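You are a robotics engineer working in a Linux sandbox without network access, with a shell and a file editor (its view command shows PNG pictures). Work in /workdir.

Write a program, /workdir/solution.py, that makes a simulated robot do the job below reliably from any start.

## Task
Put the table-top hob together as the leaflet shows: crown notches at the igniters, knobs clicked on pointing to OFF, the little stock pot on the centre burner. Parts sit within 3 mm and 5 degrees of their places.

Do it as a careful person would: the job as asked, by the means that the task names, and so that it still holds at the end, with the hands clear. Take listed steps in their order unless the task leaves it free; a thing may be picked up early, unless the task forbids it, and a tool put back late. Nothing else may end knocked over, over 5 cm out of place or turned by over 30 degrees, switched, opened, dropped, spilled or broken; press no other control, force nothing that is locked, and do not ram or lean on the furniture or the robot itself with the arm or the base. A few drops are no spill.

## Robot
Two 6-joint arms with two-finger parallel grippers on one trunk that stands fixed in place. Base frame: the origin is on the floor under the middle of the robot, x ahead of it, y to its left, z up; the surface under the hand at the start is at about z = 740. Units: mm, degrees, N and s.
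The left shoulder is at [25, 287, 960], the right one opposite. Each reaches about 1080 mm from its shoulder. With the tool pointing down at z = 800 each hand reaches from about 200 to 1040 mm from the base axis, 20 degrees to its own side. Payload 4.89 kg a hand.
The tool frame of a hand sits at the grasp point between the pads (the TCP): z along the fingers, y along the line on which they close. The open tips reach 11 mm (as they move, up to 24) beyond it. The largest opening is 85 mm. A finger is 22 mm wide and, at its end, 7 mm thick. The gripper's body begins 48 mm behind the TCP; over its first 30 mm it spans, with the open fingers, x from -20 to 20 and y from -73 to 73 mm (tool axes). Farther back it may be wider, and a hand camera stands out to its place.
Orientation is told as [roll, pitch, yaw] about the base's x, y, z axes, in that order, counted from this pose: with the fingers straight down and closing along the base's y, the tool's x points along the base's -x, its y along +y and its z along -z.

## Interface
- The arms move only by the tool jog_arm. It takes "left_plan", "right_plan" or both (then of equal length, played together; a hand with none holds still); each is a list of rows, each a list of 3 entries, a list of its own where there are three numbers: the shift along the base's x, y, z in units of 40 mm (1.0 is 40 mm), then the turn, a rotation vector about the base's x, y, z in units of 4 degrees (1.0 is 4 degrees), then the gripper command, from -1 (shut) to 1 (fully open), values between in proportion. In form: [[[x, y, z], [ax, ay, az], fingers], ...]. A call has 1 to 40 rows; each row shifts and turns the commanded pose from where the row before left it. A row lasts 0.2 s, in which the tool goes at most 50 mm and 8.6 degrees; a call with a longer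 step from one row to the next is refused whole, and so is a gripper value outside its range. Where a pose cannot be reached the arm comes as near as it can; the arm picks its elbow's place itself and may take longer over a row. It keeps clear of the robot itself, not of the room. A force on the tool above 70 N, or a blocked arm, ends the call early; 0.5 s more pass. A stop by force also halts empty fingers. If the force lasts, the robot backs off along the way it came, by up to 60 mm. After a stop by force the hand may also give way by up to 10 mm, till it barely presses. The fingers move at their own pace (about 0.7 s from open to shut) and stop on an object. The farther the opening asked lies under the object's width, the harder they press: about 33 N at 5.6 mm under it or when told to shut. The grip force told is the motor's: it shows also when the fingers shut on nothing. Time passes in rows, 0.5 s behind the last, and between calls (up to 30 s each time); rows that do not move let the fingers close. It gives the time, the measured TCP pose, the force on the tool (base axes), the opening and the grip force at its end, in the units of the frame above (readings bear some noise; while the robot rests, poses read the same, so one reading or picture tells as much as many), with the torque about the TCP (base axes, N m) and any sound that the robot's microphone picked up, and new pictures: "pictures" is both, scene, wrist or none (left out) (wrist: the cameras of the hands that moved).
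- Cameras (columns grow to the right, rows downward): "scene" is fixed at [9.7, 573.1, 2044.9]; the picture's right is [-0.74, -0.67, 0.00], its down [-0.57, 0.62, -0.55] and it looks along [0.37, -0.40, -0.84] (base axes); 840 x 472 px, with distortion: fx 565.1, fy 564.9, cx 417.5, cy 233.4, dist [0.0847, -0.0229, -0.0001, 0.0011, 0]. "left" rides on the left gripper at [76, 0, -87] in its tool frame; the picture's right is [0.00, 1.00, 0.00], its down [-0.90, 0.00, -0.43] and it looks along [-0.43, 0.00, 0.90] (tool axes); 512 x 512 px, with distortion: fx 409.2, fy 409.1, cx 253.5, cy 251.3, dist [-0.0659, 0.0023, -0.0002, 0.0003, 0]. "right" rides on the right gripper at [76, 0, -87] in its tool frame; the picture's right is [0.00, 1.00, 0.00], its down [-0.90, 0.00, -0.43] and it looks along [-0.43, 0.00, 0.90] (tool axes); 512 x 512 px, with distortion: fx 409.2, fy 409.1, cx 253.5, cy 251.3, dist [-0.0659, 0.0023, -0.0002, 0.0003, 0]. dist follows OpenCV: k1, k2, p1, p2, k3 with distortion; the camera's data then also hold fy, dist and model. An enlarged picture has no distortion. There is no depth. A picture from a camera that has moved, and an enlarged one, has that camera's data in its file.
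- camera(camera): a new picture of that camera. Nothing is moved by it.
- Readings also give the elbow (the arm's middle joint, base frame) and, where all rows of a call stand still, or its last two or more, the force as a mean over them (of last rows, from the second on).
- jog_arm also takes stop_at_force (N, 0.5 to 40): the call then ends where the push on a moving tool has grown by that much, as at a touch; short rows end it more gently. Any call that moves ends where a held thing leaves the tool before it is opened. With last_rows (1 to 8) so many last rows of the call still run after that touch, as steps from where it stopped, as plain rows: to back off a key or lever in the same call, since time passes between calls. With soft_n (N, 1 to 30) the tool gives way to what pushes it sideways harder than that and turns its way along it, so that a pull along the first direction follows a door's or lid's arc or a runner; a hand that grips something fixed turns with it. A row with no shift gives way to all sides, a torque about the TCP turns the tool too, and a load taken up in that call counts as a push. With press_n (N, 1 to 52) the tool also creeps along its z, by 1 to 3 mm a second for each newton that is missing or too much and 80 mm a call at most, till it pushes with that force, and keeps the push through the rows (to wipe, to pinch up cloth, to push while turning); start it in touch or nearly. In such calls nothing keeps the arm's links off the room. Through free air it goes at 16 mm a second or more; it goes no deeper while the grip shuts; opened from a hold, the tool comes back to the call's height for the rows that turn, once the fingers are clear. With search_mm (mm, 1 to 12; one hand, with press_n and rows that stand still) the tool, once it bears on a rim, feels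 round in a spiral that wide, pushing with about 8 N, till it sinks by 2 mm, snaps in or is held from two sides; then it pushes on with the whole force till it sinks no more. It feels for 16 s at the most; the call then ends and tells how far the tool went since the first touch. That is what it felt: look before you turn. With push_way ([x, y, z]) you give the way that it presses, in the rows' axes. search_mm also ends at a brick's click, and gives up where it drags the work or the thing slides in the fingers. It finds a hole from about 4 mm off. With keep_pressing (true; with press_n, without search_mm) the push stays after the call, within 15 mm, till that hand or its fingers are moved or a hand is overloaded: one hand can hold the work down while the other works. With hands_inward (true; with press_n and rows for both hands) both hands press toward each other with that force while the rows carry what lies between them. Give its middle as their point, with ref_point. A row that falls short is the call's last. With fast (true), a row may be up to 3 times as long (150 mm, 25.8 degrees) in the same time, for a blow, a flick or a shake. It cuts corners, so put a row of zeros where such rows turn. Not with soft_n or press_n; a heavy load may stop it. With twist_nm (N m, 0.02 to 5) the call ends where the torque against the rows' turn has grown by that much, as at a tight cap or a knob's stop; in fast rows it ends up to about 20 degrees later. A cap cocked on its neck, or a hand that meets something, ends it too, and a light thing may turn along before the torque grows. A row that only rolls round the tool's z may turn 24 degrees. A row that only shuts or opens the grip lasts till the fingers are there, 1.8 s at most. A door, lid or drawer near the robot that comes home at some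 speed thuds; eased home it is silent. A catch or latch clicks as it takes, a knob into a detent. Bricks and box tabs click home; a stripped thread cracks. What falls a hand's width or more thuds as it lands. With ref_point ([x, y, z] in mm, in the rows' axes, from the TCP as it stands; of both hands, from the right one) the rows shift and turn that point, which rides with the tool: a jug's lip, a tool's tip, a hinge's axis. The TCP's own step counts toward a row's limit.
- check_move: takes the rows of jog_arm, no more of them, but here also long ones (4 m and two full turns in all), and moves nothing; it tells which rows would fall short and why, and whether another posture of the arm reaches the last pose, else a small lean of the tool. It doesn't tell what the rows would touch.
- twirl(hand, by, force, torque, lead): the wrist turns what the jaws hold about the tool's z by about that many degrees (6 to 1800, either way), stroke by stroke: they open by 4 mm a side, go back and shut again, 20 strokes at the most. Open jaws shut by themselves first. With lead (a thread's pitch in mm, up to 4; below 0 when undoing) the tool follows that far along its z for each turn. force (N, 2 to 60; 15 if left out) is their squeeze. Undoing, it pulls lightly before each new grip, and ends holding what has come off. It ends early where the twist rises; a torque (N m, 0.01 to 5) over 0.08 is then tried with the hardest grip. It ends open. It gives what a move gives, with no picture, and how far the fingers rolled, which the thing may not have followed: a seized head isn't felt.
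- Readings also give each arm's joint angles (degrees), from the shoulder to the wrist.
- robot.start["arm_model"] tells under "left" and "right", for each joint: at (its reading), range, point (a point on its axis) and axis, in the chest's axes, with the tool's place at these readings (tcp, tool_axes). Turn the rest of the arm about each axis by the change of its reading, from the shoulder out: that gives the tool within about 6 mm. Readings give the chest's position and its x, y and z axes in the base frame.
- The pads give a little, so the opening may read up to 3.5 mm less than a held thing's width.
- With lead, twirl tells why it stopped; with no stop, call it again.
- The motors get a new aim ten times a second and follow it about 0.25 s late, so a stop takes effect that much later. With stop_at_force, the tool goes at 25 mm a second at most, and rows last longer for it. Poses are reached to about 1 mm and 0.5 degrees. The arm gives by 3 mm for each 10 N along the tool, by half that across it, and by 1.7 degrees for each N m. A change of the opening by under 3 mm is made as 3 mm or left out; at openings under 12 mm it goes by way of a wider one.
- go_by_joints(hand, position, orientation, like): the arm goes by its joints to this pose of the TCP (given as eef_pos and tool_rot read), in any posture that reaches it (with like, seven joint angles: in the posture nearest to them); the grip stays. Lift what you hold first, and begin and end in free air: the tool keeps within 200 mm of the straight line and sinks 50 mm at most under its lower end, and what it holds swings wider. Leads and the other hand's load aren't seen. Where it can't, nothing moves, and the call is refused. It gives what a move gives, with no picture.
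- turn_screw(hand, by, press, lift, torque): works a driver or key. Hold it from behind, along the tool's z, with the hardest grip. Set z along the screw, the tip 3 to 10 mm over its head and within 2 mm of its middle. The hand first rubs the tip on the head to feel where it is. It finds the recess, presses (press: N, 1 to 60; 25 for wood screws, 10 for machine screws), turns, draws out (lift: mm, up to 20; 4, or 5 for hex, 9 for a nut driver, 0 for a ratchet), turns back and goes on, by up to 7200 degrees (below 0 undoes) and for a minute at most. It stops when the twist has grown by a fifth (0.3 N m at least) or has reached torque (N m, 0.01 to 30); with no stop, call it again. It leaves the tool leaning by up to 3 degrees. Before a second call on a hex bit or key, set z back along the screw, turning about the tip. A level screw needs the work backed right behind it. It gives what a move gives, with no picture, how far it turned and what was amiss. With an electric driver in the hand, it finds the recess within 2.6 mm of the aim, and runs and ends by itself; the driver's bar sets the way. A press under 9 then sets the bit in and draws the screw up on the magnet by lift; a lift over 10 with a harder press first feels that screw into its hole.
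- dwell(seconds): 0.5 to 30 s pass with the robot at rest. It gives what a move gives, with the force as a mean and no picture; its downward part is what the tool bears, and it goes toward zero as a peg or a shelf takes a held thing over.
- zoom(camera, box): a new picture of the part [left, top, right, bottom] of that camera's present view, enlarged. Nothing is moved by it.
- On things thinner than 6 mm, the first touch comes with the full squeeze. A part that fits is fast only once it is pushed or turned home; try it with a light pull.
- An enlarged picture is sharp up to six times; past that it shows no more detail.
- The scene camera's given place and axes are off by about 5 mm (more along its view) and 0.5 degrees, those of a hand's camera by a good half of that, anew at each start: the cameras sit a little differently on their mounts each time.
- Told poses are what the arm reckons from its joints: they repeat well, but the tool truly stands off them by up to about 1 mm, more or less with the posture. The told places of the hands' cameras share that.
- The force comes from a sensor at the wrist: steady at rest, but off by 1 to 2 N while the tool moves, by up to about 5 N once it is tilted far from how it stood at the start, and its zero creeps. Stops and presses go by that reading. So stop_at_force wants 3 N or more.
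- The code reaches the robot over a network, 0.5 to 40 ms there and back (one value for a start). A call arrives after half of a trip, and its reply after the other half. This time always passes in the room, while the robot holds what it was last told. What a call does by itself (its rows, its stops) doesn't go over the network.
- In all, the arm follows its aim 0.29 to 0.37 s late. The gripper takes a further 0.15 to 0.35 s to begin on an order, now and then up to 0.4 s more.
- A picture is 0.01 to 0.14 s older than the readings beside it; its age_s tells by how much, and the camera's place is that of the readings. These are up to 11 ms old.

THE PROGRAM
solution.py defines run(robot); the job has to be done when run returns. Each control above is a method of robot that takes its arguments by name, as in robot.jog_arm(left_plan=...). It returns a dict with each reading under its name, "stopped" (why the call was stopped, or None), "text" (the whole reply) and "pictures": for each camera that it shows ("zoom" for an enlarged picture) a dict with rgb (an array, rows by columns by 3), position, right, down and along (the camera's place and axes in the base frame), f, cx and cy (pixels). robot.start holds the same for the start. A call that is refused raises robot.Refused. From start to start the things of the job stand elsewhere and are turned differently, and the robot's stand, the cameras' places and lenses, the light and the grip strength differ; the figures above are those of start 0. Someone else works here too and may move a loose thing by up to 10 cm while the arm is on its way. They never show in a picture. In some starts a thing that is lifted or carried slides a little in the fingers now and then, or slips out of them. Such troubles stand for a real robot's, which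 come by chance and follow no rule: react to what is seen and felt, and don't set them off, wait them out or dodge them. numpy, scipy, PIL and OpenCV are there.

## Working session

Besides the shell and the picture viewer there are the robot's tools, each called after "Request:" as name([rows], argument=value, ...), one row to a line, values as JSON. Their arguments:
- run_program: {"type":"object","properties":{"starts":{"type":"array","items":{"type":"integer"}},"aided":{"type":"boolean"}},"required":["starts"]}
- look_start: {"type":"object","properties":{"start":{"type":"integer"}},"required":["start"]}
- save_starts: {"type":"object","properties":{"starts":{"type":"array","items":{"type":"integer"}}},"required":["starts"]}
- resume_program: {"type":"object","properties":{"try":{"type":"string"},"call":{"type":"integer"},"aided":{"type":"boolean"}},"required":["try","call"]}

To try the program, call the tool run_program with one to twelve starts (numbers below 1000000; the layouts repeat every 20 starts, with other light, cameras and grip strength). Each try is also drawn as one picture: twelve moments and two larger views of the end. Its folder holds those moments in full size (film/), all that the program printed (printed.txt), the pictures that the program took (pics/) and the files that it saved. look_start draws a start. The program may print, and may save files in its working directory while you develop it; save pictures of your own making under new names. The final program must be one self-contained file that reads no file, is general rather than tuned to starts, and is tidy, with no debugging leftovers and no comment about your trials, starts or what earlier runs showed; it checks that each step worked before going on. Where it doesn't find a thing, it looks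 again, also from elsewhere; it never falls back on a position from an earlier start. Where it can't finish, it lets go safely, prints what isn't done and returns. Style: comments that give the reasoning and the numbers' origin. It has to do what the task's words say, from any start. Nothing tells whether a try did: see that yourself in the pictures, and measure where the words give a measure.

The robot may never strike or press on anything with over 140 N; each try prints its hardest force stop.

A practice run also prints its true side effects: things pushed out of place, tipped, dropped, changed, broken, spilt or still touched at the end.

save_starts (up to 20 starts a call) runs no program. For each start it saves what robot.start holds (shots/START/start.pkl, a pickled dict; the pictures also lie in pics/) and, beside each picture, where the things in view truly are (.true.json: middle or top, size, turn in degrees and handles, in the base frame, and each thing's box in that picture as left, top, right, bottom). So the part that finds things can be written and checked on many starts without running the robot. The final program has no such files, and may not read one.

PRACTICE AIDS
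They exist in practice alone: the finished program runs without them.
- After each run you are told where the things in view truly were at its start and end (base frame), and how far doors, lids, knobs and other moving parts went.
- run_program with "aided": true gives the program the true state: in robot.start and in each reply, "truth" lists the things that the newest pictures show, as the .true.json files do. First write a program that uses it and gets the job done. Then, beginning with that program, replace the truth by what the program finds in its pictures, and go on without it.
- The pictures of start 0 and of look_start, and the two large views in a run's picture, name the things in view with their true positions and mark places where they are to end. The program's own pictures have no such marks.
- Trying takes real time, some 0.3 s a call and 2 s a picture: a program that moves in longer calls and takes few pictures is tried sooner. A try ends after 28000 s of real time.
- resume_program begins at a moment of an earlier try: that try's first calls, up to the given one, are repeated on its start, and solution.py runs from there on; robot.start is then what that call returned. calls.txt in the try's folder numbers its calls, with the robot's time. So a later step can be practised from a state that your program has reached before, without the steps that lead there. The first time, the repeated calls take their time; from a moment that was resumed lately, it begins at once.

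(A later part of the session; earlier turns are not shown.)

```bash
cd /workdir && cat src/a_geom.py src/b_parts.py
```

```text
"""Puts the table-top hob together: crowns, covers, grates, bezels, knobs and last the pot.

The hob and the parts are modelled by their sharp edges, and found by fitting those edges to enlarged
hand-camera pictures. Each part is gripped, looked at in the fingers, lined up with what lies under its
seat, lowered by feel and measured where it sits. If a step fails, the part is put down, looked for
again, stood upright if it has fallen over, and tried anew.

Lengths are in mm, angles in degrees and forces in N.
"""
import collections
import contextlib
import copy
import functools
import itertools

import cv2
import numpy as np
from scipy.spatial.transform import Rotation

# ---------------------------------------------------------------- poses (4 x 4 matrices)


def pose(at=(0, 0, 0), yaw=0.0, pitch=0.0, roll=0.0):
    out = np.eye(4)
    out[:3, :3] = Rotation.from_euler("xyz", [roll, pitch, yaw], degrees=True).as_matrix()
    out[:3, 3] = at
    return out


def nudge(change):
    """The pose for a shift (mm) and a rotation vector (degrees), six numbers in all."""
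    out = np.eye(4)
    out[:3, :3] = Rotation.from_rotvec(change[3:], degrees=True).as_matrix()
    out[:3, 3] = change[:3]
    return out


def shifted(where, by):
    """The pose moved along the base's axes."""
    return pose(by) @ where


def inverse(where):
    return np.linalg.inv(where)


def apply(where, points):
    return np.asarray(points, float) @ where[:3, :3].T + where[:3, 3]


def turn_between(start, end):
    return Rotation.from_matrix(end[:3, :3] @ start[:3, :3].T).as_rotvec(degrees=True)


def yaw_of(where):
    return np.degrees(np.arctan2(where[1, 0] - where[0, 1], where[0, 0] + where[1, 1]))


def tilt_of(where):
    return np.degrees(np.arccos(np.clip(where[2, 2], -1, 1)))


def wrap(angle, period=360.0):
    return (angle + period / 2) % period - period / 2


def apart(a, b):
    """Level distance between two poses."""
    return float(np.hypot(*(a[:2, 3] - b[:2, 3])))


def grid(*axes):
    return np.stack(np.meshgrid(*axes, indexing="ij"), -1).reshape(-1, len(axes)).astype(float)


def span(reach, step):
    """Values from -reach to reach with zero among them."""
    count = int(round(reach / step))
    return np.arange(-count, count + 1) * step


# ---------------------------------------------------------------- shapes


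class Shape:
    """A rigid thing: points on its sharp edges, solids that hide them, and the room it takes."""

    def __init__(self):
        self.points = np.zeros((0, 3))
        self.tangents = np.zeros((0, 3))
        self.solids = []  # functions that tell which points lie inside
        self.columns = []  # functions that tell how far points lie beside or over the thing
        self.radius = self.top = 0.0
        self.key = None  # the few edges that tell which way a nearly round thing is turned

    def edge(self, points, tangents):
        self.points = np.vstack([self.points, points])
        self.tangents = np.vstack([self.tangents, np.broadcast_to(tangents, np.shape(points))])
        return self

    def line(self, start, end, step=3.0):
        start, way = np.array(start, float), np.subtract(end, start)
        length = np.linalg.norm(way)
        count = max(2, int(length / step))
        return self.edge(start + np.outer((np.arange(count) + 0.5) / count, way), way / length)

    def circle(self, radius, z, at=(0, 0), gap=0.0):
        """A level circle, left open by gap mm to either side of the +x direction."""
        count = int(np.clip(4 * radius, 32, 140))
        angle = (np.arange(count) + 0.5) * 2 * np.pi / count
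        angle = angle[(np.cos(angle) < 0) | (radius * np.abs(np.sin(angle)) >= gap)]
        cos, sin, zero = np.cos(angle), np.sin(angle), 0 * angle
        return self.edge(np.c_[at[0] + radius * cos, at[1] + radius * sin, z + zero],
                         np.c_[-sin, cos, zero])

    def body(self, inside, column, radius, top):
        self.solids.append(inside)
        self.columns.append(column)
        self.radius, self.top = max(self.radius, radius), max(self.top, top)
        return self

    def lathe(self, outline, at=(0, 0)):
        """A turned solid with this (radius, height) outline."""
        outline = np.array(outline, float)
        mask = np.zeros(np.ceil(outline.max(0)[::-1] * 5).astype(int) + 2, np.uint8)
        cv2.fillPoly(mask, [np.round(outline * 5).astype(np.int32)], 1)
        mask = cv2.erode(mask, np.ones((3, 3), np.uint8))
        ends = np.stack([outline, np.roll(outline, 1, 0)])
        inner, (outer, top) = ends[..., 0].min(0), ends.max(0).T

        def radius_of(points):
            return np.hypot(points[..., 0] - at[0], points[..., 1] - at[1])

        def inside(points):
            row = np.clip(np.round(points[..., 2] * 5), -1, mask.shape[0] - 1).astype(int)
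            col = np.minimum(np.round(radius_of(points) * 5), mask.shape[1] - 1).astype(int)
            return mask[row, col] > 0

        def column(points):
            radius = radius_of(points)[:, None]
            return np.maximum(np.maximum(inner - radius, radius - outer), points[:, 2:] - top).min(1)

        return self.body(inside, column, np.hypot(*at) + outer.max(), top.max())

    def block(self, corner, other):
        low, high = np.minimum(corner, other), np.maximum(corner, other)
        return self.body(lambda p: ((p > low + 0.2) & (p < high - 0.2)).all(-1),
                         lambda p: np.maximum((low - p)[:, :2].max(1), (p - high).max(1)),
                         np.hypot(*np.maximum(-low, high)[:2]), high[2])

    def slab(self, corners, top):
        """A flat convex solid with these corners, listed anticlockwise."""
        sides = np.roll(corners, -1, 0) - corners
        normals = sides[:, ::-1] * [1, -1] / np.linalg.norm(sides, axis=1, keepdims=True)

        def column(points):
            beside = (points[..., :2] @ normals.T - (normals * corners).sum(1)).max(-1)
            return np.maximum(beside, points[..., 2] - top)

        return self.body(lambda p: column(p) < -0.2, column, np.hypot(*corners.T).max(), top)

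    def add(self, other, where=np.eye(4), edges=True):
        """Takes in another shape that stands upright at the given pose."""
        if edges:
            self.edge(apply(where, other.points), other.tangents @ where[:3, :3].T)
        back = inverse(where)
        for inside, column in zip(other.solids, other.columns):
            self.body(lambda p, test=inside: test(apply(back, p)),
                      lambda p, test=column: test(apply(back, p)),
                      other.radius + np.hypot(*where[:2, 3]), other.top + where[2, 3])
        return self

    def only(self, keep):
        """The same shape with some of its edge points."""
        other = copy.copy(self)
        other.points, other.tangents = self.points[keep], self.tangents[keep]
        return other

    def thinned(self, most):
        return self.only(np.linspace(0, len(self.points) - 1, min(most, len(self.points))).astype(int))

    def keyed(self, first):
        self.key = self.only(slice(first, None))
        return self

    def seen_from(self, eye):
        """Which edge points have a free line of sight to the eye (given in the shape's frame)."""
        ways = eye - self.points
        ways /= np.linalg.norm(ways, axis=1, keepdims=True)
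        rise = self.top - min(self.points[:, 2].min(), 0)
        steps = np.arange(0.6, 1.0 + rise / max(np.median(ways[:, 2]), 0.4), 0.8)
        rays = self.points[:, None] + ways[:, None] * steps[:, None]
        free = np.ones(len(ways), bool)
        for inside in self.solids:
            free[free] = ~inside(rays[free]).any(1)
        return free

    def gaps(self, points, most=30.0):
        """How far each point is from the thing. The hand comes from above, so overhangs count as solid."""
        gaps = np.full(len(points), most)
        near = np.flatnonzero((np.hypot(points[:, 0], points[:, 1]) < self.radius + most)
                              & (points[:, 2] < self.top + most) & (points[:, 2] > -PLATE - 1))
        for column in self.columns if len(near) else ():
            gaps[near] = np.minimum(gaps[near], column(points[near]))
        return gaps


# ---------------------------------------------------------------- the kit
# All sizes are mm, measured in enlarged hand-camera pictures. A part's frame lies in the middle of
# its foot, with z up and x toward its notch or pointer. The hob's frame lies on its plate at the
# centre burner, with x toward the igniters and y toward the small burner.

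TABLE = 740.0
TRAY = 9.0  # the felt lies this far over the table
PLATE = 63.0  # and the hob's plate this far
PITCH = 167.0  # from burner to burner, and from spindle to spindle
PANEL = -145.0  # x of the spindles
NOTCH = 5.3  # half the width of a crown's notch


def cup(radius, bore, height, at=(0, 0)):
    """A burner's cup: a tube with a 4 x 3 mm cone at its foot and a 1 mm lead-in."""
    rims = [(radius + 4, 0), (radius, 3.1), (radius, height), (bore + 1, height), (bore, height - 1)]
    shape = Shape().lathe(rims + [(bore, 0)], at)
    for r, z in rims:
        shape.circle(r, z, at)
    return shape


def collar():
    """The black collar with the spindle on it."""
    rims = [(11.95, 0), (11.95, 7.8), (11, 8.8), (2, 19)]
    shape = Shape().lathe([(0, 0)] + rims[:3] + [(3, 8.8), (3, 17.5), (2, 19), (0, 19)])
    for r, z in rims:
        shape.circle(r, z)
    return shape


def bar(shape, corner, other, lower_edges=True, step=4.0):
    """Adds a level bar and its long edges."""
    (x0, y0, z0), (x1, y1, z1) = corner, other
    for z in (z0, z1) if lower_edges else (z1,):
        if abs(x1 - x0) > abs(y1 - y0):
            shape.line((x0, y0, z), (x1, y0, z), step).line((x0, y1, z), (x1, y1, z), step)
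        else:
            shape.line((x0, y0, z), (x0, y1, z), step).line((x1, y0, z), (x1, y1, z), step)
    return shape.block(corner, other)


CUPS = {"small": (19, 14, 10, (0, PITCH)), "medium": (24, 19, 10, (0, -PITCH)),
        "big": (45, 40, 10, (0, 0)), "inner": (14, 9, 15, (0, 0))}
RAILS = [((-105, -250, 0), (-101.3, 250, 6)), ((101, -250, 0), (112, 250, 6))] + [
    ((-101, side * inner, 0), (101, side * outer, 6))
    for side in (-1, 1) for inner, outer in ((91, 94.8), (238.6, 250))]
SPINDLES = [pose((PANEL, side * PITCH, 0)) for side in (1, 0, -1)]


def hob_shape():
    shape = Shape().block((-177.5, -250, -PLATE), (112, 250, 0))
    for name, (radius, _, _, (x, y)) in CUPS.items():
        shape.add(cup(*CUPS[name]))
        if name != "inner":
            shape.lathe([(0, 0), (2.5, 0), (2.5, 18.5), (0, 18.5)], (x + radius + 6, y))  # the igniter
    for where in SPINDLES:
        shape.add(collar(), where)
    for rail in RAILS:
        bar(shape, *rail, step=10.0)
    return shape.line((-177.5, -245, 0), (-177.5, 245, 0), 8.0)


def pocket(y):
    """The rails round the grate whose middle is at this y, and the collar before them."""
    shape = Shape().add(collar(), SPINDLES[1])
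    for corner, other in RAILS:
        bar(shape, np.subtract(corner, (0, y, 0)), np.subtract(other, (0, y, 0)), step=2.0)
    return shape.only(np.abs(shape.points[:, 1]) < 100)


def leaflet_shape():
    """The room to leave for the leaflet, which leans back by 30 degrees behind the grates."""
    shape = Shape()
    for rise in range(0, 300, 50):
        shape.block((365 + 0.55 * rise, -260, -PLATE), (600, 260, rise + 50 - PLATE))
    return shape


def crown_shape(spigot, bore, head, skirt=None, recess=None):
    """A 19 mm high crown: 6 mm of spigot, then the skirt with its notch, then the head."""
    mouth = recess or bore
    outer = [(skirt, 5.8), (skirt, 8), (head, 9.2)] if skirt else [(head, 6)]
    top = [(head - 0.15, 18.8), (mouth + 1, 19), (mouth, 18)]
    floor = [(recess, 10), (bore, 10)] if recess else []
    shape = Shape().lathe([(bore, 0), (spigot, 0), (spigot, 6)] + outer + top + floor)
    for r, z in outer:
        shape.circle(r, z, gap=NOTCH + 0.5 if skirt else 0)
    for r, z in top + floor[1:] + [(bore, 0)]:
        shape.circle(r, z)
    first = len(shape.points)
    for y in (-NOTCH, NOTCH) if skirt else ():
        shape.line((np.sqrt(head**2 - y**2) + 0.7, y, 9), (np.sqrt(skirt**2 - y**2) - 0.3, y, 8), 0.4)
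    return shape.keyed(first) if skirt else shape


def cover_shape(radius, spigot, hole=0.0):
    """A cover: 6 mm of spigot under a slightly domed disc."""
    rims = [(radius - 0.15, 5.9), (radius, 10.7)] + ([(hole, 10.9), (hole, 0.4)] if hole else [])
    shape = Shape().lathe([(hole, 0), (spigot, 0), (spigot, 6)] + rims[:2] + [(hole, 11.2)])
    for r, z in rims:
        shape.circle(r, z)
    return shape


def bezel_shape():
    """No edge at the foot: the wall mirrors whatever it stands on."""
    rims = [(22.5, 5.8), (21, 8), (12.45, 8), (12.45, 0.9)]
    shape = Shape().lathe([(22.5, 0)] + rims)
    for r, z in rims:
        shape.circle(r, z)
    return shape


def knob_shape():
    """A ribbed drum under a blade, whose +x half bears the dark pointer."""
    rims = [(18, 1), (18, 13), (15, 18)]
    shape = Shape().lathe([(0, 0), (17, 0)] + rims + [(0, 18)]).block((-17, -5, 17), (17, 5, 30))
    for r, z in rims:
        shape.circle(r, z)
    for angle in np.arange(16) * 22.5:
        rib = pose(yaw=angle)
        shape.edge(apply(rib, [(19, 0, 13)]), rib[:3, 1])
    for side in (-1, 1):
        shape.line((-15, side * 5, 29), (15, side * 5, 29), 1.5)
        shape.line((side * 16.9, -4, 29), (side * 16.9, 4, 29), 1.0)
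        shape.line((-13, side * 5, 18), (13, side * 5, 18), 2.0)
    mark = [(1, -1.8, 30.5), (15.3, -1.8, 30.5), (15.3, 1.8, 30.5), (1, 1.8, 30.5)]
    first = len(shape.points)
    for start, end in zip(mark, mark[1:] + mark[:1]):
        shape.line(start, end, 0.7)
    return shape.keyed(first)


def rings(*circles):
    shape = Shape()
    for radius, z in circles:
        shape.circle(radius, z)
    return shape


def knob_flanks():
    """The edges that a knob shows when it lies on its side: foot, bore, ribs and the blade's corners."""
    shape = rings((17, 0), (3.2, 0))
    for angle, y in grid(np.arange(16) * 22.5, (-0.9, 0.9)):
        shape.line(*apply(pose(yaw=angle), [(18.8, y, 2), (18.8, y, 13)]), 2.0)
    for x, y in grid((-16.9, 16.9), (-4.9, 4.9)):
        shape.line((x, y, 18), (x, y, 29), 1.0)
    return shape


def grate_bars(half, tip):
    """The frame's four bars and the four raised fingers, as pairs of corners."""
    frame, fingers = [], []
    for s in (-1, 1):
        frame += [((-98.7, s * (half - 7.3), 13.5), (98.7, s * (half - 0.2), 22.4)),
                  ((s * 91.5, 7.3 - half, 13.5), (s * 98.7, half - 7.3, 22.4))]
        fingers += [((s * tip, -3.1, 38), (s * 93.7, 3.1, 44.5)),
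                    ((-3.1, s * tip, 38), (3.1, s * (half - 4.8), 44.5))]
    return frame, fingers


def grate_shape(half, tip, ringed):
    shape = Shape()
    frame, fingers = grate_bars(half, tip)
    for corners in frame:
        bar(shape, *corners)
    for corners in fingers:
        bar(shape, *corners, lower_edges=False, step=2.5)
    for s in (-tip, tip):
        shape.line((s, -2, 44.5), (s, 2, 44.5), 1.0).line((-2, s, 44.5), (2, s, 44.5), 1.0)
    for s in (-1, 1):  # the posts under the fingers
        shape.block((s * 86, -3.1, 22), (s * 98.3, 3.1, 39))
        shape.block((-3.1, s * (half - 13), 22), (3.1, s * (half - 0.5), 39))
    if ringed:
        rims = [(66.2, 32.8), (72.3, 32.8), (72.3, 41.1), (66.2, 41.1)]
        shape.lathe(rims)
        for r, z in rims:
            shape.circle(r, z)
    return shape


def pot_shape():
    """Edges only at the rim, the floor and the handles: the wall mirrors the room."""
    rims = [(74.8, 3.4), (78.7, 124.8), (73.4, 121.9), (72, 4)]
    shape = Shape().lathe([(0, 0), (72, 0), (74.7, 3.4), (74.7, 120), (78.6, 124.8), (77, 126),
                           (73.4, 121.9), (73.4, 4), (0, 2)])
    for r, z in rims:
        shape.circle(r, z)
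    first = len(shape.points)
    for side in (-1, 1):
        shape.block((-16, side * 103, 108), (16, side * 109, 114))
        for x in (-28, 28):
            shape.block((x - 3, side * 72, 101), (x + 3, side * 98, 107))
        for edge in (-3.4, 3.4):
            shape.line((-13, side * 106 + edge, 111), (13, side * 106 + edge, 111), 1.5)
            for x in (-28, 28):
                shape.line((x + edge, side * 80, 103), (x + edge, side * 93, 104.5), 1.5)
    return shape.keyed(first)


# Where fingers take a part: it is width thick between them, with their tips at one of the spots,
# which may be swung round its axis by each of the yaws. A second best hold has a cost, and with a
# cant the hand leans away from the part's axis by so many degrees.
Hold = collections.namedtuple("Hold", "width spots yaws cost cant", defaults=(range(0, 360, 15), 0, 0))


class Kind:
    """A sort of part.

    period is the turn after which it looks the same (0 for any). Its colour shows from above on the
    circle skin (radius, height), and the edges in sole show only when it has fallen over. Then it
    is taken with the hold on_side or on_head.
    """

    def __init__(self, name, shape, period, holds, colour=None, skin=None, sole=None, on_side=None, on_head=None):
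        self.name, self.shape, self.period, self.colour = name, shape, period, colour
        self.holds, self.on_side, self.on_head = holds, on_side, on_head
        self.skin = Shape().circle(*skin).points if skin else None
        self.large = shape.radius > 80
        self.fallen = Shape().add(shape).add(sole or Shape())

    def outline(self, where):
        return self.fallen if toppled(where) else self.shape


def toppled(where):
    return tilt_of(where) > 50


def across(width, z, **more):
    return Hold(width, [(0, 0, z)], **more)


def by_wall(width, radius, z, **more):
    return Hold(width, [(0, radius, z), (0, -radius, z)], **more)


def crown(name, spigot, bore, head, skirt, recess, hold):
    """Upside down it is taken by the spigot, since the skirt is in the way of the head."""
    on_head = across(2 * spigot, 1) if recess else by_wall(spigot - bore, (spigot + bore) / 2, 1)
    return Kind(name, crown_shape(spigot, bore, head, skirt, recess), 360, [hold], "brass",
                ((head + (recess or bore) + 1) / 2, 19), rings((spigot, 0), (spigot, 6)), on_head=on_head)


def cover(name, radius, spigot, *holds, hole=0.0):
    on_head = holds[0]._replace(spots=[(x, y, 6.5) for x, y, _ in holds[0].spots])
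    return Kind(name, cover_shape(radius, spigot, hole), 0, holds, "black", (radius - (9 if hole else 5), 11),
                rings((spigot - 0.2, 0), (spigot + 0.5, 0.8), (spigot + 0.5, 5.8)), on_head=on_head)


def grate(name, half, tip, ringed, cost):
    """Taken between a raised finger's tip and the frame, so that the squeeze itself holds it level.

    The inner pad stays 2 mm over the covers; the hand is canted till the outer one is 13.5 mm lower.
    A level hand on the finger's two ends needs less room but relies on friction: that has a cost.
    """
    holds = []
    for frame, yaws in ((98.7, (90, 270)), (half - 0.2, (0, 180))):
        post = frame - 0.6
        holds.append(by_wall(post - tip, (post + tip) / 2, 30.5, yaws=yaws, cost=cost))
        slope = 13.5 / (frame - tip + 3)
        inner = tip + 0.3 - 13.8 * slope  # the pad reaches 13.8 mm under the tip's top corner
        if slope < 0.27:  # past 15 degrees the corners slide on the pads
            holds.append(by_wall(np.hypot(frame - inner, 13.5), (frame + inner) / 2, 23.3, yaws=yaws,
                                 cant=np.degrees(np.arctan(slope))))
    return Kind(name, grate_shape(half, tip, ringed), 180, holds)


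# The tips stay 2 mm over a crown's skirt. On the inner crown and the two middle covers they stay
# high, so that the fingers clear what is already there.
BIG_CROWN = crown("big crown", 39, 34, 49, 56, None, by_wall(16, 41, 11.5))
MEDIUM_CROWN = crown("medium crown", 18, 14.5, 26.9, 32.5, 21, across(53.6, 11.5))
SMALL_CROWN = crown("small crown", 13, 9.5, 21.9, 29, 16, across(43.6, 11.5))
INNER_CROWN = Kind("inner crown", crown_shape(8, 4.5, 16.5, recess=11), 0, [across(33.2, 10.5)], "brass",
                   (14, 19), rings((8, 0), (8, 6)), across(33.2, 9), across(33.2, 13))
RING_COVER = cover("ring cover", 51, 33, by_wall(22, 40, 5.8), hole=30)
INNER_COVER = cover("inner cover", 19, 10, across(38, 6))
MEDIUM_COVER = cover("medium cover", 29, 20, across(57.6, 2), across(57.6, 6, cost=8))
SMALL_COVER = cover("small cover", 24, 15, across(48, 2), across(48, 6, cost=8))
CENTRE_GRATE = grate("centre grate", 89, 37.4, True, 25)  # 7 N
SIDE_GRATE = grate("side grate", 70, 34.3, False, 3)  # 4 N
BEZEL = Kind("bezel", bezel_shape(), 0, [across(45.4, 1.2), across(45.4, 3, cost=8)], "steel", (17, 8),
             rings((22.5, 0), (13.3, 0)), on_head=across(45.4, 3.3))
KNOB = Kind("knob", knob_shape(), 360, [across(10, 19.5, yaws=(0, 180)), across(34, 19.5, yaws=(90, 270), cost=8)],
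            "brass", (12, 20), knob_flanks(), across(36.2, 5), across(36.2, 5))
# The pot's lip stands out 4 mm, so a pad that lies on lip and wall over 32 mm leans by 7 degrees.
POT = Kind("pot", pot_shape(), 180,
           [by_wall(6.5, 71.5, 93, cant=7, yaws=[side + swing for side in (90, 270) for swing in span(40, 20)])])


class Seat:
    """Where a part belongs on the hob, and the landmark under it that shows the exact spot."""

    def __init__(self, name, kind, at, *landmarks):
        self.name, self.kind, self.at = name, kind, at
        self.landmark = Shape() if landmarks else None
        for shape, height in landmarks:
            self.landmark.add(shape, pose((0, 0, height - at[2, 3])))
        self.thing = None


def seats():
    """In the leaflet's order. A spigot sinks 6 mm into the cup or crown under it."""
    crowns, covers = [], []
    for size, crown, cover in (("big", BIG_CROWN, RING_COVER), ("inner", INNER_CROWN, INNER_COVER),
                               ("medium", MEDIUM_CROWN, MEDIUM_COVER), ("small", SMALL_CROWN, SMALL_COVER)):
        radius, bore, height, (x, y) = CUPS[size]
        crowns.append(Seat(crown.name, crown, pose((x, y, height - 6)), (cup(radius, bore, height), 0)))
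        covers.append(Seat(cover.name, cover, pose((x, y, height + 7)), (crown.shape, height - 6)))
    # The middle grate goes first for the room at its sides; knobs start at the end far from their tray.
    left, middle, right = sides = (("left", PITCH), ("middle", 0), ("right", -PITCH))
    return (crowns + covers
            + [Seat(side + " grate", SIDE_GRATE if y else CENTRE_GRATE, pose((0, y, 0)), (pocket(y), 0))
               for side, y in (middle, left, right)]
            + [Seat(side + " bezel", BEZEL, pose((PANEL, y, 0)), (collar(), 0)) for side, y in sides]
            + [Seat(side + " knob", KNOB, pose((PANEL, y, 9)), (collar(), 0), (BEZEL.shape, 0))
               for side, y in sides]
            + [Seat("pot", POT, pose((0, 0, 45)))])
```

```bash
cd /workdir && cat src/c_vision.py src/d_arm.py src/e_find.py
```

```text
# ---------------------------------------------------------------- seeing


class View:
    """An enlarged (so undistorted) picture, with the camera's pose and colours corrected."""

    def __init__(self, picture, mount, gains):
        self.rgb = (picture["rgb"] * gains).astype(np.float32)
        self.size = np.array(self.rgb.shape[1::-1])
        self.f, self.centre = picture["f"], np.array([picture["cx"], picture["cy"]])
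        self.told = np.eye(4)
        axes = np.column_stack([picture[key] for key in ("right", "down", "along")])
        self.told[:3, :3] = Rotation.from_matrix(axes).as_matrix()
        self.told[:3, 3] = picture["position"]
        self.pose = self.told @ mount
        self.smooth = cv2.GaussianBlur(self.rgb, (0, 0), 0.9)
        self.blocked = np.zeros(self.rgb.shape[:2], np.uint8)
        self.maps = {}

    def project(self, points, camera=None):
        local = apply(inverse(self.pose if camera is None else camera), points)
        return self.f * local[..., :2] / np.maximum(local[..., 2:], 1.0) + self.centre

    def on_level(self, pixels, z):
        """The points at height z that these pixels show."""
        rays = np.c_[(pixels - self.centre) / self.f, np.ones(len(pixels))] @ self.pose[:3, :3].T
        return self.pose[:3, 3] + rays * (z - self.pose[2, 3]) / np.minimum(rays[:, 2:], -0.1)

    def scale(self, point):
        """Pixels per mm at that point."""
        return self.f / max(apply(inverse(self.pose), point)[2], 1.0)

    def cover(self, points):
        """Marks the outline of these points as hidden, with 3 pixels to spare."""
        pixels = self.project(points)
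        pixels = pixels[(np.abs(pixels) < 30000).all(1)]  # the rest are beside or behind the camera
        if len(pixels):
            hull = cv2.convexHull(pixels.astype(np.int32))
            cv2.fillConvexPoly(self.blocked, hull, 1)
            cv2.polylines(self.blocked, [hull], True, 1, 7)

    def discount(self, shape, where):
        """Marks the edges of a known thing as hidden, so that they can't pass for another's."""
        _, pixels, normals = self.edges_of(shape, where)
        scale = self.scale(where[:3, 3])
        along = normals[:, ::-1] * [1, -1] * 5 * scale  # its points are up to 10 mm apart
        strokes = np.round(np.stack([pixels - along, pixels + along], 1)).astype(np.int32)
        cv2.polylines(self.blocked, list(strokes), False, 1, int(np.clip(2 * scale, 3, 9)))

    def frames(self, pixels):
        return ((pixels > 3) & (pixels < self.size - 4)).all(-1)

    def shows(self, pixels):
        inside = self.frames(pixels)
        col, row = np.moveaxis(np.where(inside[..., None], pixels, 0).astype(int), -1, 0)
        return inside & (self.blocked[row, col] == 0)

    def sample(self, pixels):
        return cv2.remap(self.smooth, pixels.astype(np.float32), None, cv2.INTER_LINEAR,
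                         borderMode=cv2.BORDER_REPLICATE)

    def colours(self, points):
        """The colours at those of the points that the picture shows."""
        pixels = self.project(points)
        return self.sample(pixels[None])[0][self.shows(pixels)]

    def edges_of(self, shape, where):
        """The shape's edge points that this picture shows: their indices, pixels and normals."""
        pixels = self.project(apply(where, shape.points))
        keep = self.shows(pixels)
        if keep.any():
            keep[keep] = shape.only(keep).seen_from(apply(inverse(where), self.pose[:3, 3]))
        way = self.project(apply(where, shape.points + 0.1 * shape.tangents)) - pixels
        normals = way[:, ::-1] * [1, -1] / (np.linalg.norm(way, axis=1, keepdims=True) + 1e-9)
        return np.flatnonzero(keep), pixels[keep], normals[keep]

    def crossings(self, pixels, normals, reach):
        """Edges met along each normal within reach pixels: offsets and strengths (0 to 1)."""
        offsets = span(reach + 2, 1.0)
        strip = self.sample(pixels[:, None] + normals[:, None] * offsets[:, None])
        slope = np.linalg.norm(strip[:, 2:] - strip[:, :-2], axis=2) / 2
        before, at, after = slope[:, :-2], slope[:, 1:-1], slope[:, 2:]
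        peak = (at > before) & (at >= after)
        fine = 0.5 * (before - after) / np.minimum(before - 2 * at + after, -1e-6)
        # Contrast counts against the brightness there, so that black on dark felt is an edge too.
        contrast = at / (strip[:, 2:-2].mean(2) + 40)
        return offsets[2:-2] + np.clip(fine, -0.5, 0.5), peak * contrast**2 / (contrast**2 + 0.05**2)

    def edge_maps(self, spread):
        """For each of 8 directions, how strong an edge of that direction lies within spread pixels."""
        if spread not in self.maps:
            blur = max(0.9, 0.45 * spread)
            image = np.log(cv2.GaussianBlur(self.rgb, (0, 0), blur) + 25)
            dx = cv2.Sobel(image, cv2.CV_32F, 1, 0) * (blur / 8)
            dy = cv2.Sobel(image, cv2.CV_32F, 0, 1) * (blur / 8)
            cos2, sin2 = (dx * dx - dy * dy).sum(2), (2 * dx * dy).sum(2)
            power = np.hypot(cos2, sin2) + 1e-9
            strength = power / (power + 0.035**2) * (self.blocked == 0)
            disc = cv2.getStructuringElement(cv2.MORPH_ELLIPSE, (2 * spread + 1,) * 2)
            maps = []
            for angle in np.arange(8) * np.pi / 4:
                match = np.maximum(cos2 * np.cos(angle) + sin2 * np.sin(angle), 0) / power
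                maps.append(cv2.dilate(np.round(250 * match**3 * strength).astype(np.uint8), disc))
            self.maps[spread] = np.array(maps)
        return self.maps[spread]


def scan(shape, view, poses, shifts, step, most=70):
    """Edge match (0 to 1) of the shape for each of the poses with each of the shifts."""
    maps = view.edge_maps(int(0.55 * step * view.scale(poses[0][:3, 3])))
    free = np.pad(view.blocked[1:-1, 1:-1] == 0, 1).ravel()
    to_camera = inverse(view.pose)
    moves = (to_camera[:3, :3] @ shifts.T).astype(np.float32)
    some = shape.thinned(2 * most)
    scores = np.zeros((len(poses), len(shifts)), np.float32)
    for score, where in zip(scores, poses):
        seen = some.seen_from(apply(inverse(where), view.pose[:3, 3]))
        points = apply(where, some.points[seen])
        way = view.project(points + some.tangents[seen] @ where[:3, :3].T) - view.project(points)
        bins = np.round(np.arctan2(-way[:, 0], way[:, 1]) * 8 / np.pi).astype(int) % 8
        x, y, depth = apply(to_camera, points).T.astype(np.float32)[..., None] + moves[:, None]
        scale = np.float32(view.f) / depth
        col = np.clip(x * scale + np.float32(view.centre[0] + 0.5), 0, view.size[0] - 1).astype(np.int32)
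        row = np.clip(y * scale + np.float32(view.centre[1] + 0.5), 0, view.size[1] - 1).astype(np.int32)
        index = row * np.int32(view.size[0]) + col
        shown = free[index]
        total = (maps.ravel()[index + bins[:, None] * free.size] * shown).sum(0) / 250
        # What is out of sight doesn't count against a place, as long as half of the shape shows.
        score[:] = total / np.maximum(shown.sum(0), max(0.5 * len(points), 1))
    return scores


def best_match(shape, views, poses, shifts, step, most=70):
    scores = sum(scan(shape, view, poses, shifts, step, most) for view in views)
    turn, shift = np.unravel_index(scores.argmax(), scores.shape)
    return shifted(poses[turn], shifts[shift])


def fit(shape, where, views, loose, reach=1.5, mount_loose=(0,) * 6):
    """Pulls the shape's edges onto those in the pictures.

    loose tells how far the pose may give along and about the shape's own axes (mm, degrees), and
    reach how far off its edges may be at first. With mount_loose the camera's place on the hand
    gives too, and the views are corrected. Returns the pose and the share of edges found.
    """
    loose = np.r_[loose, mount_loose].astype(float)
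    axes = np.eye(12)[loose > 0]
    hold = np.diag(loose[loose > 0] ** -2)
    start, cameras, change = where, [view.pose for view in views], np.zeros(len(axes))

    def pixels_at(view, camera, points, change):
        full = change @ axes
        return view.project(apply(start @ nudge(full[:6]), points), camera @ nudge(full[6:]))

    for widths in ((1.0, 0.7, 0.5, 0.35), (0.35, 0.25, 0.15, 0.1, 0.0, 0.0, 0.0)):
        base, sights = change.copy(), []
        for view, camera in zip(views, cameras):
            index, pixels, normals = view.edges_of(shape, where)
            if len(index) < 12:
                continue
            pixel_reach = reach * view.scale(where[:3, 3])
            moved = [pixels_at(view, camera, shape.points[index], base + 0.01 * axis)
                     for axis in np.eye(len(axes))]
            slopes = ((np.array(moved) - pixels) * normals).sum(2).T / 0.01
            found = view.crossings(pixels, normals, 2 * widths[0] * pixel_reach + 3)
            sights.append((slopes, pixel_reach, *found))
        if not sights:
            return start, 0.0
        for width in widths:
            matrix, pull, hits = hold.copy(), -hold @ change, []
            for slopes, pixel_reach, offsets, strengths in sights:
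                sigma = max(width * pixel_reach, 0.8)
                misses = offsets - (slopes @ (change - base))[:, None]
                weights = strengths * np.exp(-0.5 * (misses / sigma) ** 2)
                hits.append((strengths * (np.abs(misses) < 1.3)).max(1))
                # The 0.15 lets an edge that isn't there count as missing.
                weights /= (weights.sum(1, keepdims=True) + 0.15) * sigma**2
                matrix += slopes.T @ (weights.sum(1)[:, None] * slopes)
                pull += slopes.T @ (weights * misses).sum(1)
            change = change + np.linalg.solve(matrix, pull)
        where = start @ nudge((change @ axes)[:6])
        for view, camera in zip(views, cameras):
            view.pose = camera @ nudge((change @ axes)[6:])
    return where, float(np.concatenate(hits).mean())


# ---------------------------------------------------------------- the arms
# A hand's frame lies at the TCP and is the one its tool_rot tells: z runs up the gripper, y along
# the closing line, and the camera stands out toward -x.

LENS = pose((-76, 0, 87), pitch=-25.5) @ pose(yaw=90, roll=180)  # the camera in the hand's frame
FULL = 85.0  # widest opening
STILL = (np.zeros(3), np.zeros(3))


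class Hitch(Exception):
    """A step didn't go as it was meant to."""


def tip_depth(opening):
    """How far the tips reach past the TCP: 11 mm when open, and they swing on 57.5 mm links."""
    return np.sqrt(57.5**2 - (opening / 2 - 5.6) ** 2) - 33.2


def hand_boxes(opening):
    """The fingers and the rest of the gripper as boxes (x, y and z ranges)."""
    half, tip = opening / 2, -tip_depth(opening)
    finger = [((-11, 11), (half, half + 7), (tip, tip + 38)),  # pad
              ((-7.5, 7.5), (half + 7, half + 14), (tip + 7, tip + 40)),  # its back
              ((-15, 15), (half - 1, half + 33), (tip + 38, tip + 62)),  # knuckle
              ((-20, 20), (half, max(half + 33, 62)), (tip + 46, 95))]  # links
    other = [(x, (-y[1], -y[0]), z) for x, y, z in finger]
    body = [((-20, 20), (-45, 45), (48, 150)),
            ((-43, 59), (-43, 43), (65, 150)),  # from here on with 5 mm to spare
            ((-101, -43), (-20, 20), (63, 115)),  # camera
            ((-65, 65), (-65, 65), (150, 330))]  # wrist
    return finger + other, body


@functools.cache
def hand_points(opening, step):
    """Points on the gripper's surface, step mm apart at the tips and farther apart higher up."""
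    points = []
    for box in sum(hand_boxes(opening), []):
        across = step if box[2][0] < 0 else step * max(2.5, box[2][0] / 25)
        axes = [np.linspace(low, high, 2 + int((high - low) / size))
                for (low, high), size in zip(box, (across, across, 3 * across))]
        block = grid(*axes)
        points.append(block[(np.abs(block[:, :, None] - np.array(box)) < 1e-6).any((1, 2))])
    return np.vstack(points)


def viewpoint(point, distance, yaw, tilt):
    """The hand's pose that aims its camera at the point, tilted from straight down."""
    return pose(point, yaw, -tilt) @ pose((0, 0, distance), yaw=90, roll=180) @ inverse(LENS)


class Arm:
    """One arm with its camera. Every move is reckoned from the measured pose."""

    def __init__(self, robot, side):
        self.robot, self.side = robot, side
        self.sign = 1 if side == "left" else -1
        self.mount = np.eye(4)  # how the camera sits off its told place
        self.gains = np.ones(3)  # and what takes out its colour cast
        self.hob = None  # where this arm finds the hob; the two differ by up to a millimetre
        self.order = FULL  # the opening asked for
        self.load = None  # the thing in the fingers
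        self.width = None  # how thick it is between them
        self.held = None  # its pose in the hand's frame
        self.origin = None  # and the hand's pose when it was taken up
        self.take_in(robot.start)
        model = robot.start["arm_model"][side]
        point, axis = np.array(model["point"]), np.array(model["axis"])
        flat = point - np.outer(point @ axis[1], axis[1])  # the joints in the arm's own plane
        self.base = np.array(robot.start["chest position"]) + point[0]
        self.offset = (point[6] - point[0]) @ axis[1]
        self.links = np.linalg.norm(flat[[3, 4, 6]] - flat[[1, 3, 4]], axis=1)
        self.hand = np.linalg.norm(model["tcp"] - point[6]) + 100  # 100 mm to the wrist's centre
        self.links[2] = np.linalg.norm(np.cross(point[6] - point[5], axis[6]))

    def call(self, control, **arguments):
        try:
            return getattr(self.robot, control)(**arguments)
        except self.robot.Refused as refusal:
            raise Hitch(f"{control} was refused ({refusal})") from None

    def take_in(self, reply):
        roll, pitch, yaw = reply[self.side + "_tool_rot"]
        self.at = pose(reply[self.side + "_eef_pos"], yaw, pitch, roll)
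        self.opening, self.force = reply[self.side + "_grip_width"], reply[self.side + "_grip_force"]
        return reply

    def posture(self, where):
        """For the elbow-up posture: heading of the arm's plane, wrist roll, and spare reach."""
        wrist = where[:3, 3] + self.hand * where[:3, 2] - self.base
        radius = max(np.hypot(*wrist[:2]), abs(self.offset) + 1)
        heading = np.arctan2(wrist[1], wrist[0]) - np.arcsin(self.offset / radius)
        across = np.array([-np.sin(heading), np.cos(heading), 0])
        outward = np.cross(across, where[:3, 2])
        outward /= np.linalg.norm(outward)
        stretch = np.linalg.norm(wrist - self.links[2] * outward - self.offset * across)
        roll = np.arctan2(-outward @ where[:3, 1], outward @ where[:3, 0])
        # Under 170 mm the elbow is folded to its stop; within 330 mm the wrist meets the other shoulder.
        neighbour = np.hypot(wrist[0], wrist[1] + 2 * self.base[1])
        spare = min(self.links[:2].sum() - stretch, stretch - 170, neighbour - 330)
        return np.degrees(heading), np.degrees(roll), spare

    def reaches(self, where, spare=8.0):
        """The last joint ends at 175 degrees, and a nearly straight elbow moves badly."""
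        _, roll, left_over = self.posture(where)
        return abs(roll) < 170 - spare and left_over > spare

    def spin(self, start, end):
        """The turn about the hand's axis between two poses, the way round that the wrist can go."""
        return sum(self.posture(end)[:2]) - sum(self.posture(start)[:2])

    def steps(self, start, end, stride):
        """Poses along a straight line, eased in and out."""
        spin = self.spin(start, end)
        rest = turn_between(start, end @ pose(yaw=-spin))
        way = end[:3, 3] - start[:3, 3]
        rows = max(np.linalg.norm(way) / stride, (abs(spin) + np.linalg.norm(rest)) / 8.0)
        count = int(np.ceil(rows)) + (2 if rows > 1 else 0) or 1
        pace = np.minimum(np.minimum(np.arange(count), np.arange(count)[::-1]) + 1, 3)
        poses = []
        for share in np.cumsum(pace) / pace.sum():
            where = nudge(np.r_[0, 0, 0, share * rest]) @ start @ pose(yaw=share * spin)
            where[:3, 3] = start[:3, 3] + share * way
            poses.append(where)
        return poses

    def jog(self, rows, **options):
        plan = [[[float(v) / 40 for v in shift], [float(v) / 4 for v in turn],
                 float(np.clip(2 * self.order / FULL - 1, -1, 1))] for shift, turn in rows]
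        return self.take_in(self.call("jog_arm", **{self.side + "_plan": plan}, pictures="none", **options))

    def feel(self, *targets, stride=45.0, **options):
        """Through these poses in turn. Returns why it was stopped, or None."""
        poses = [self.at]
        for target in targets:
            if target is targets[-1] or not np.allclose(target, poses[-1], atol=0.01):
                # A row of rest, since the arm runs 0.3 s behind and would cut the corner.
                poses += self.steps(poses[-1], target, stride) + [target]
        rows = [(b[:3, 3] - a[:3, 3], turn_between(a, b)) for a, b in zip(poses, poses[1:])]
        for first in range(0, len(rows), 40):
            stopped = self.jog(rows[first:first + 40], **options)["stopped"]
            if stopped:
                return stopped
        return None

    def move(self, *targets, **options):
        """The same where nothing should be in the way. After a press the aim lags, hence two goes."""
        for way in (targets, targets[-1:]):
            stopped = self.feel(*way, **options)
            if stopped:
                raise Hitch(stopped)
            if self.miss(way[-1]) < 4:
                return
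        raise Hitch("the hand fell short")

    def miss(self, target):
        return np.linalg.norm(self.at[:3, 3] - target[:3, 3])

    def rise(self, by, **options):
        """Straight up or down, till something stops it."""
        return self.feel(shifted(self.at, (0, 0, by)), **options)

    def grip(self, opening):
        self.order = opening
        self.jog([STILL] * 2)

    def picture(self, point, radius):
        """An enlarged picture that shows radius mm around the point, with the fingers masked."""
        lens = self.robot.start["pictures"][self.side]
        x, y, depth = apply(inverse(self.at @ LENS @ self.mount), point)
        side = lens["rgb"].shape[0]
        half = np.clip(lens["f"] * radius / max(depth, 1.0), side / 12, side / 2)  # sharp to 6 times
        middle = np.array([lens["cx"], lens["cy"]]) + lens["f"] * np.array([x, y]) / max(depth, 1.0)
        corner = np.round(np.clip(middle - half, 0, side - int(2 * half))).astype(int)
        box = [int(v) for v in (*corner, *(corner + int(2 * half)))]
        view = View(self.call("zoom", camera=self.side, box=box)["pictures"]["zoom"], self.mount, self.gains)
        for ranges in hand_boxes(self.opening)[0]:
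            view.cover(apply(self.at, grid(*ranges)))
        return view

    def close_up(self, kind, where):
        """At 4 to 5 pixels a millimetre, which is as true as the shapes are."""
        middle = apply(where, (0, 0, kind.shape.top / 2))
        view = self.picture(middle, max(55, 1.2 * kind.shape.radius))
        if middle[2] < TABLE + PLATE - 10:  # the hob may hide some of it
            view.cover(apply(self.hob, grid(np.linspace(-177.5, 112, 9), span(250, 25), [0])))
        return view


# ---------------------------------------------------------------- finding the parts

STEEL = np.array([122.0, 109.0, 98.0])  # the hob's plate in a middling camera; pictures are scaled to this


def coloured(rgb, colour):
    """Which pixels could be of that colour. Brass and steel are white where they mirror a lamp."""
    red, green, blue = np.moveaxis(rgb, -1, 0)
    if colour == "felt":
        return (green > 1.05 * red) & (green > 1.15 * blue) & (green > 25)
    warm = red > 0.93 * green
    if colour == "black":
        return warm & (red < 90) & (blue > 0.33 * red)
    if colour == "brass":
        return warm & (red > 40) & ((blue < 0.42 * red) | (red > 180))
    return warm & (red > 55) & (blue > 0.52 * red)


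def colour_share(kind, view, where, shifts=np.zeros((1, 3))):
    """For each shift, the share of the part's top that has the right colour."""
    if kind.colour is None:
        return np.ones(len(shifts))
    pixels = view.project(apply(where, kind.skin[::4]) + shifts[:, None])
    col, row = np.moveaxis(np.clip(pixels + 0.5, 0, view.size - 1).astype(int), -1, 0)
    shown = view.shows(pixels)
    right = coloured(view.smooth, kind.colour)[row, col] & shown
    return (right.sum(1) + 0.5) / (shown.sum(1) + 0.5)


def colour_match(kind, views, where):
    """1 if most of the part has the right colour. Out of level, only brass does: the rest mirror the room."""
    if kind.colour and toppled(where):
        where = where @ pose((0, 0, kind.shape.top / 2 - kind.skin[0, 2]))  # its top can't be seen
    share = np.mean([colour_share(kind, view, where) for view in views])
    return np.clip(1.4 * share, 0.85 * (tilt_of(where) > 10 and kind.colour != "brass"), 1.0)


def exposure(kind, views, where):
    """1 if the pictures could show enough of a part in this pose for its support to mean something."""
    shape = kind.outline(where)
    whole = sum(shape.seen_from(apply(inverse(where), view.pose[:3, 3])).sum() for view in views)
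    return min(1.0, sum(len(view.edges_of(shape, where)[0]) for view in views) / (0.45 * whole + 1))


def leanings(least, most, step):
    """Leaning every way by these angles, evenly spread."""
    return [nudge(np.r_[0, 0, 0, pose(yaw=way)[:3, 0] * tilt]) for tilt in np.arange(least, most + 1, step)
            for way in np.linspace(0, 360, 1 + int(320 * np.sin(np.radians(tilt)) / step), endpoint=False)]


def candidates(kind, view, places, step, count, lost):
    """The best few of these places for a part, roughly posed; lost is where it was before it fell."""
    places = places[view.frames(view.project(places))]
    if not len(places):
        return []
    middle = places.mean(0)
    turn = {KNOB: 30}.get(kind, 4 if kind.large else 360)
    poses = [pose(middle, yaw) for yaw in np.arange(0, 180, turn)]
    shares = colour_share(kind, view, poses[0], places - middle)
    if lost and kind.large:  # it may lean on the hob, but it turns little as it falls
        poses += [pose(middle) @ lean @ pose(yaw=yaw_of(lost.at) + yaw)
                  for lean in leanings(10, 30, 10) for yaw in span(20, 5)]
    if lost and kind.colour == "black":  # a cover's flat underside mirrors the lamps
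        shares = np.maximum(shares, 0.8)
    places, shares = places[shares > 0.4], shares[shares > 0.4]
    scores = scan(kind.shape, view, poses, places - middle, step) * shares
    best, found = scores.max(0), []
    while len(found) < count and best.max(initial=0) > 0.25:
        index = best.argmax()
        found.append(shifted(poses[scores[:, index].argmax()], places[index] - middle))
        best[np.hypot(*(places - places[index])[:, :2].T) < 0.6 * kind.shape.radius] = 0
    return found


def at_depth(kind, rough, views):
    """Slides a guess along the first picture's line of sight till the second picture agrees."""
    ray = apply(rough, (0, 0, kind.shape.top / 2)) - views[0].pose[:3, 3]
    shifts = np.outer(span(40, 2), ray / np.linalg.norm(ray))[:, None] + grid(span(4, 2), span(4, 2), [0])
    return best_match(kind.shape, views, [rough], shifts.reshape(-1, 3), 3)


def refine(kind, rough, views, slack, leans):
    """The pose of a part whose middle is within slack mm of rough's, and that has one of the leans to it."""
    middle = pose((0, 0, kind.shape.top / 2))
    shape = kind.outline(rough @ leans[0])
    step = np.clip(slack / 3, 1.0 / views[0].scale(rough[:3, 3]), 2.5)
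    shifts = grid(span(slack, step), span(slack, step), span(slack, 1.5 * step))
    yaws = span(5, 1.25) if kind.large else np.arange(0, 180, 15) if kind is KNOB else [0]
    poses = [rough @ middle @ lean @ pose(yaw=yaw) @ inverse(middle) for lean in leans for yaw in yaws]
    scores = sum(scan(shape, view, poses, shifts, step) for view in views)
    best = scores.max(1)
    tries = []
    for index in {best[:len(yaws)].argmax(), *np.argsort(-best)[:1 + min(len(leans) // 10, 5)]}:
        where = shifted(poses[index], shifts[scores[index].argmax()])
        give = 2 if kind.large else 4
        loose = (step, step, step, give, give, give if kind.period else 0)
        tries.append(fit(shape, where, views, loose, max(step, 1.5)))
    # Most parts lie flat, so a lean has to show in the edges.
    where, support = max(tries, key=lambda tried: tried[1] - 0.002 * min(tilt_of(tried[0]), 30))
    if kind.shape.key:
        marks = shape if toppled(where) else kind.shape.key
        poses = [where @ pose(yaw=yaw) for yaw in np.arange(0, 360, 100 / kind.shape.radius / 2)]
        where = best_match(marks, views, poses, np.zeros((1, 3)), 0.8)
        where, support = fit(shape, where, views, (1, 1, 1, 2, 2, 3), 1.0)
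    return where, support * colour_match(kind, views, where) * exposure(kind, views, where)


def evidence(kind, views, where, support):
    """How many more edge points are found than chance would give, to weigh poses that show unlike edges."""
    return (support - 0.25) * sum(len(view.edges_of(kind.outline(where), where)[0]) for view in views)


def felt_patches(view):
    """The trays, as far as this picture shows them; their 4 mm rims are taken in."""
    mask = (coloured(view.smooth, "felt") & (view.blocked == 0)).astype(np.uint8)
    mask = cv2.morphologyEx(mask, cv2.MORPH_OPEN, np.ones((5, 5), np.uint8))
    patches = []
    for contour in cv2.findContours(mask, cv2.RETR_EXTERNAL, cv2.CHAIN_APPROX_SIMPLE)[0]:
        if cv2.contourArea(contour) > 3000:
            corners = view.on_level(contour[:, 0], TABLE + TRAY)[:, None, :2] + grid((-4, 4), (-4, 4))
            hull = cv2.convexHull(corners.reshape(-1, 2).astype(np.float32))
            patches.append(Shape().slab(cv2.approxPolyDP(hull, 1.0, True)[:, 0], TABLE + TRAY + 1))
    return patches
```

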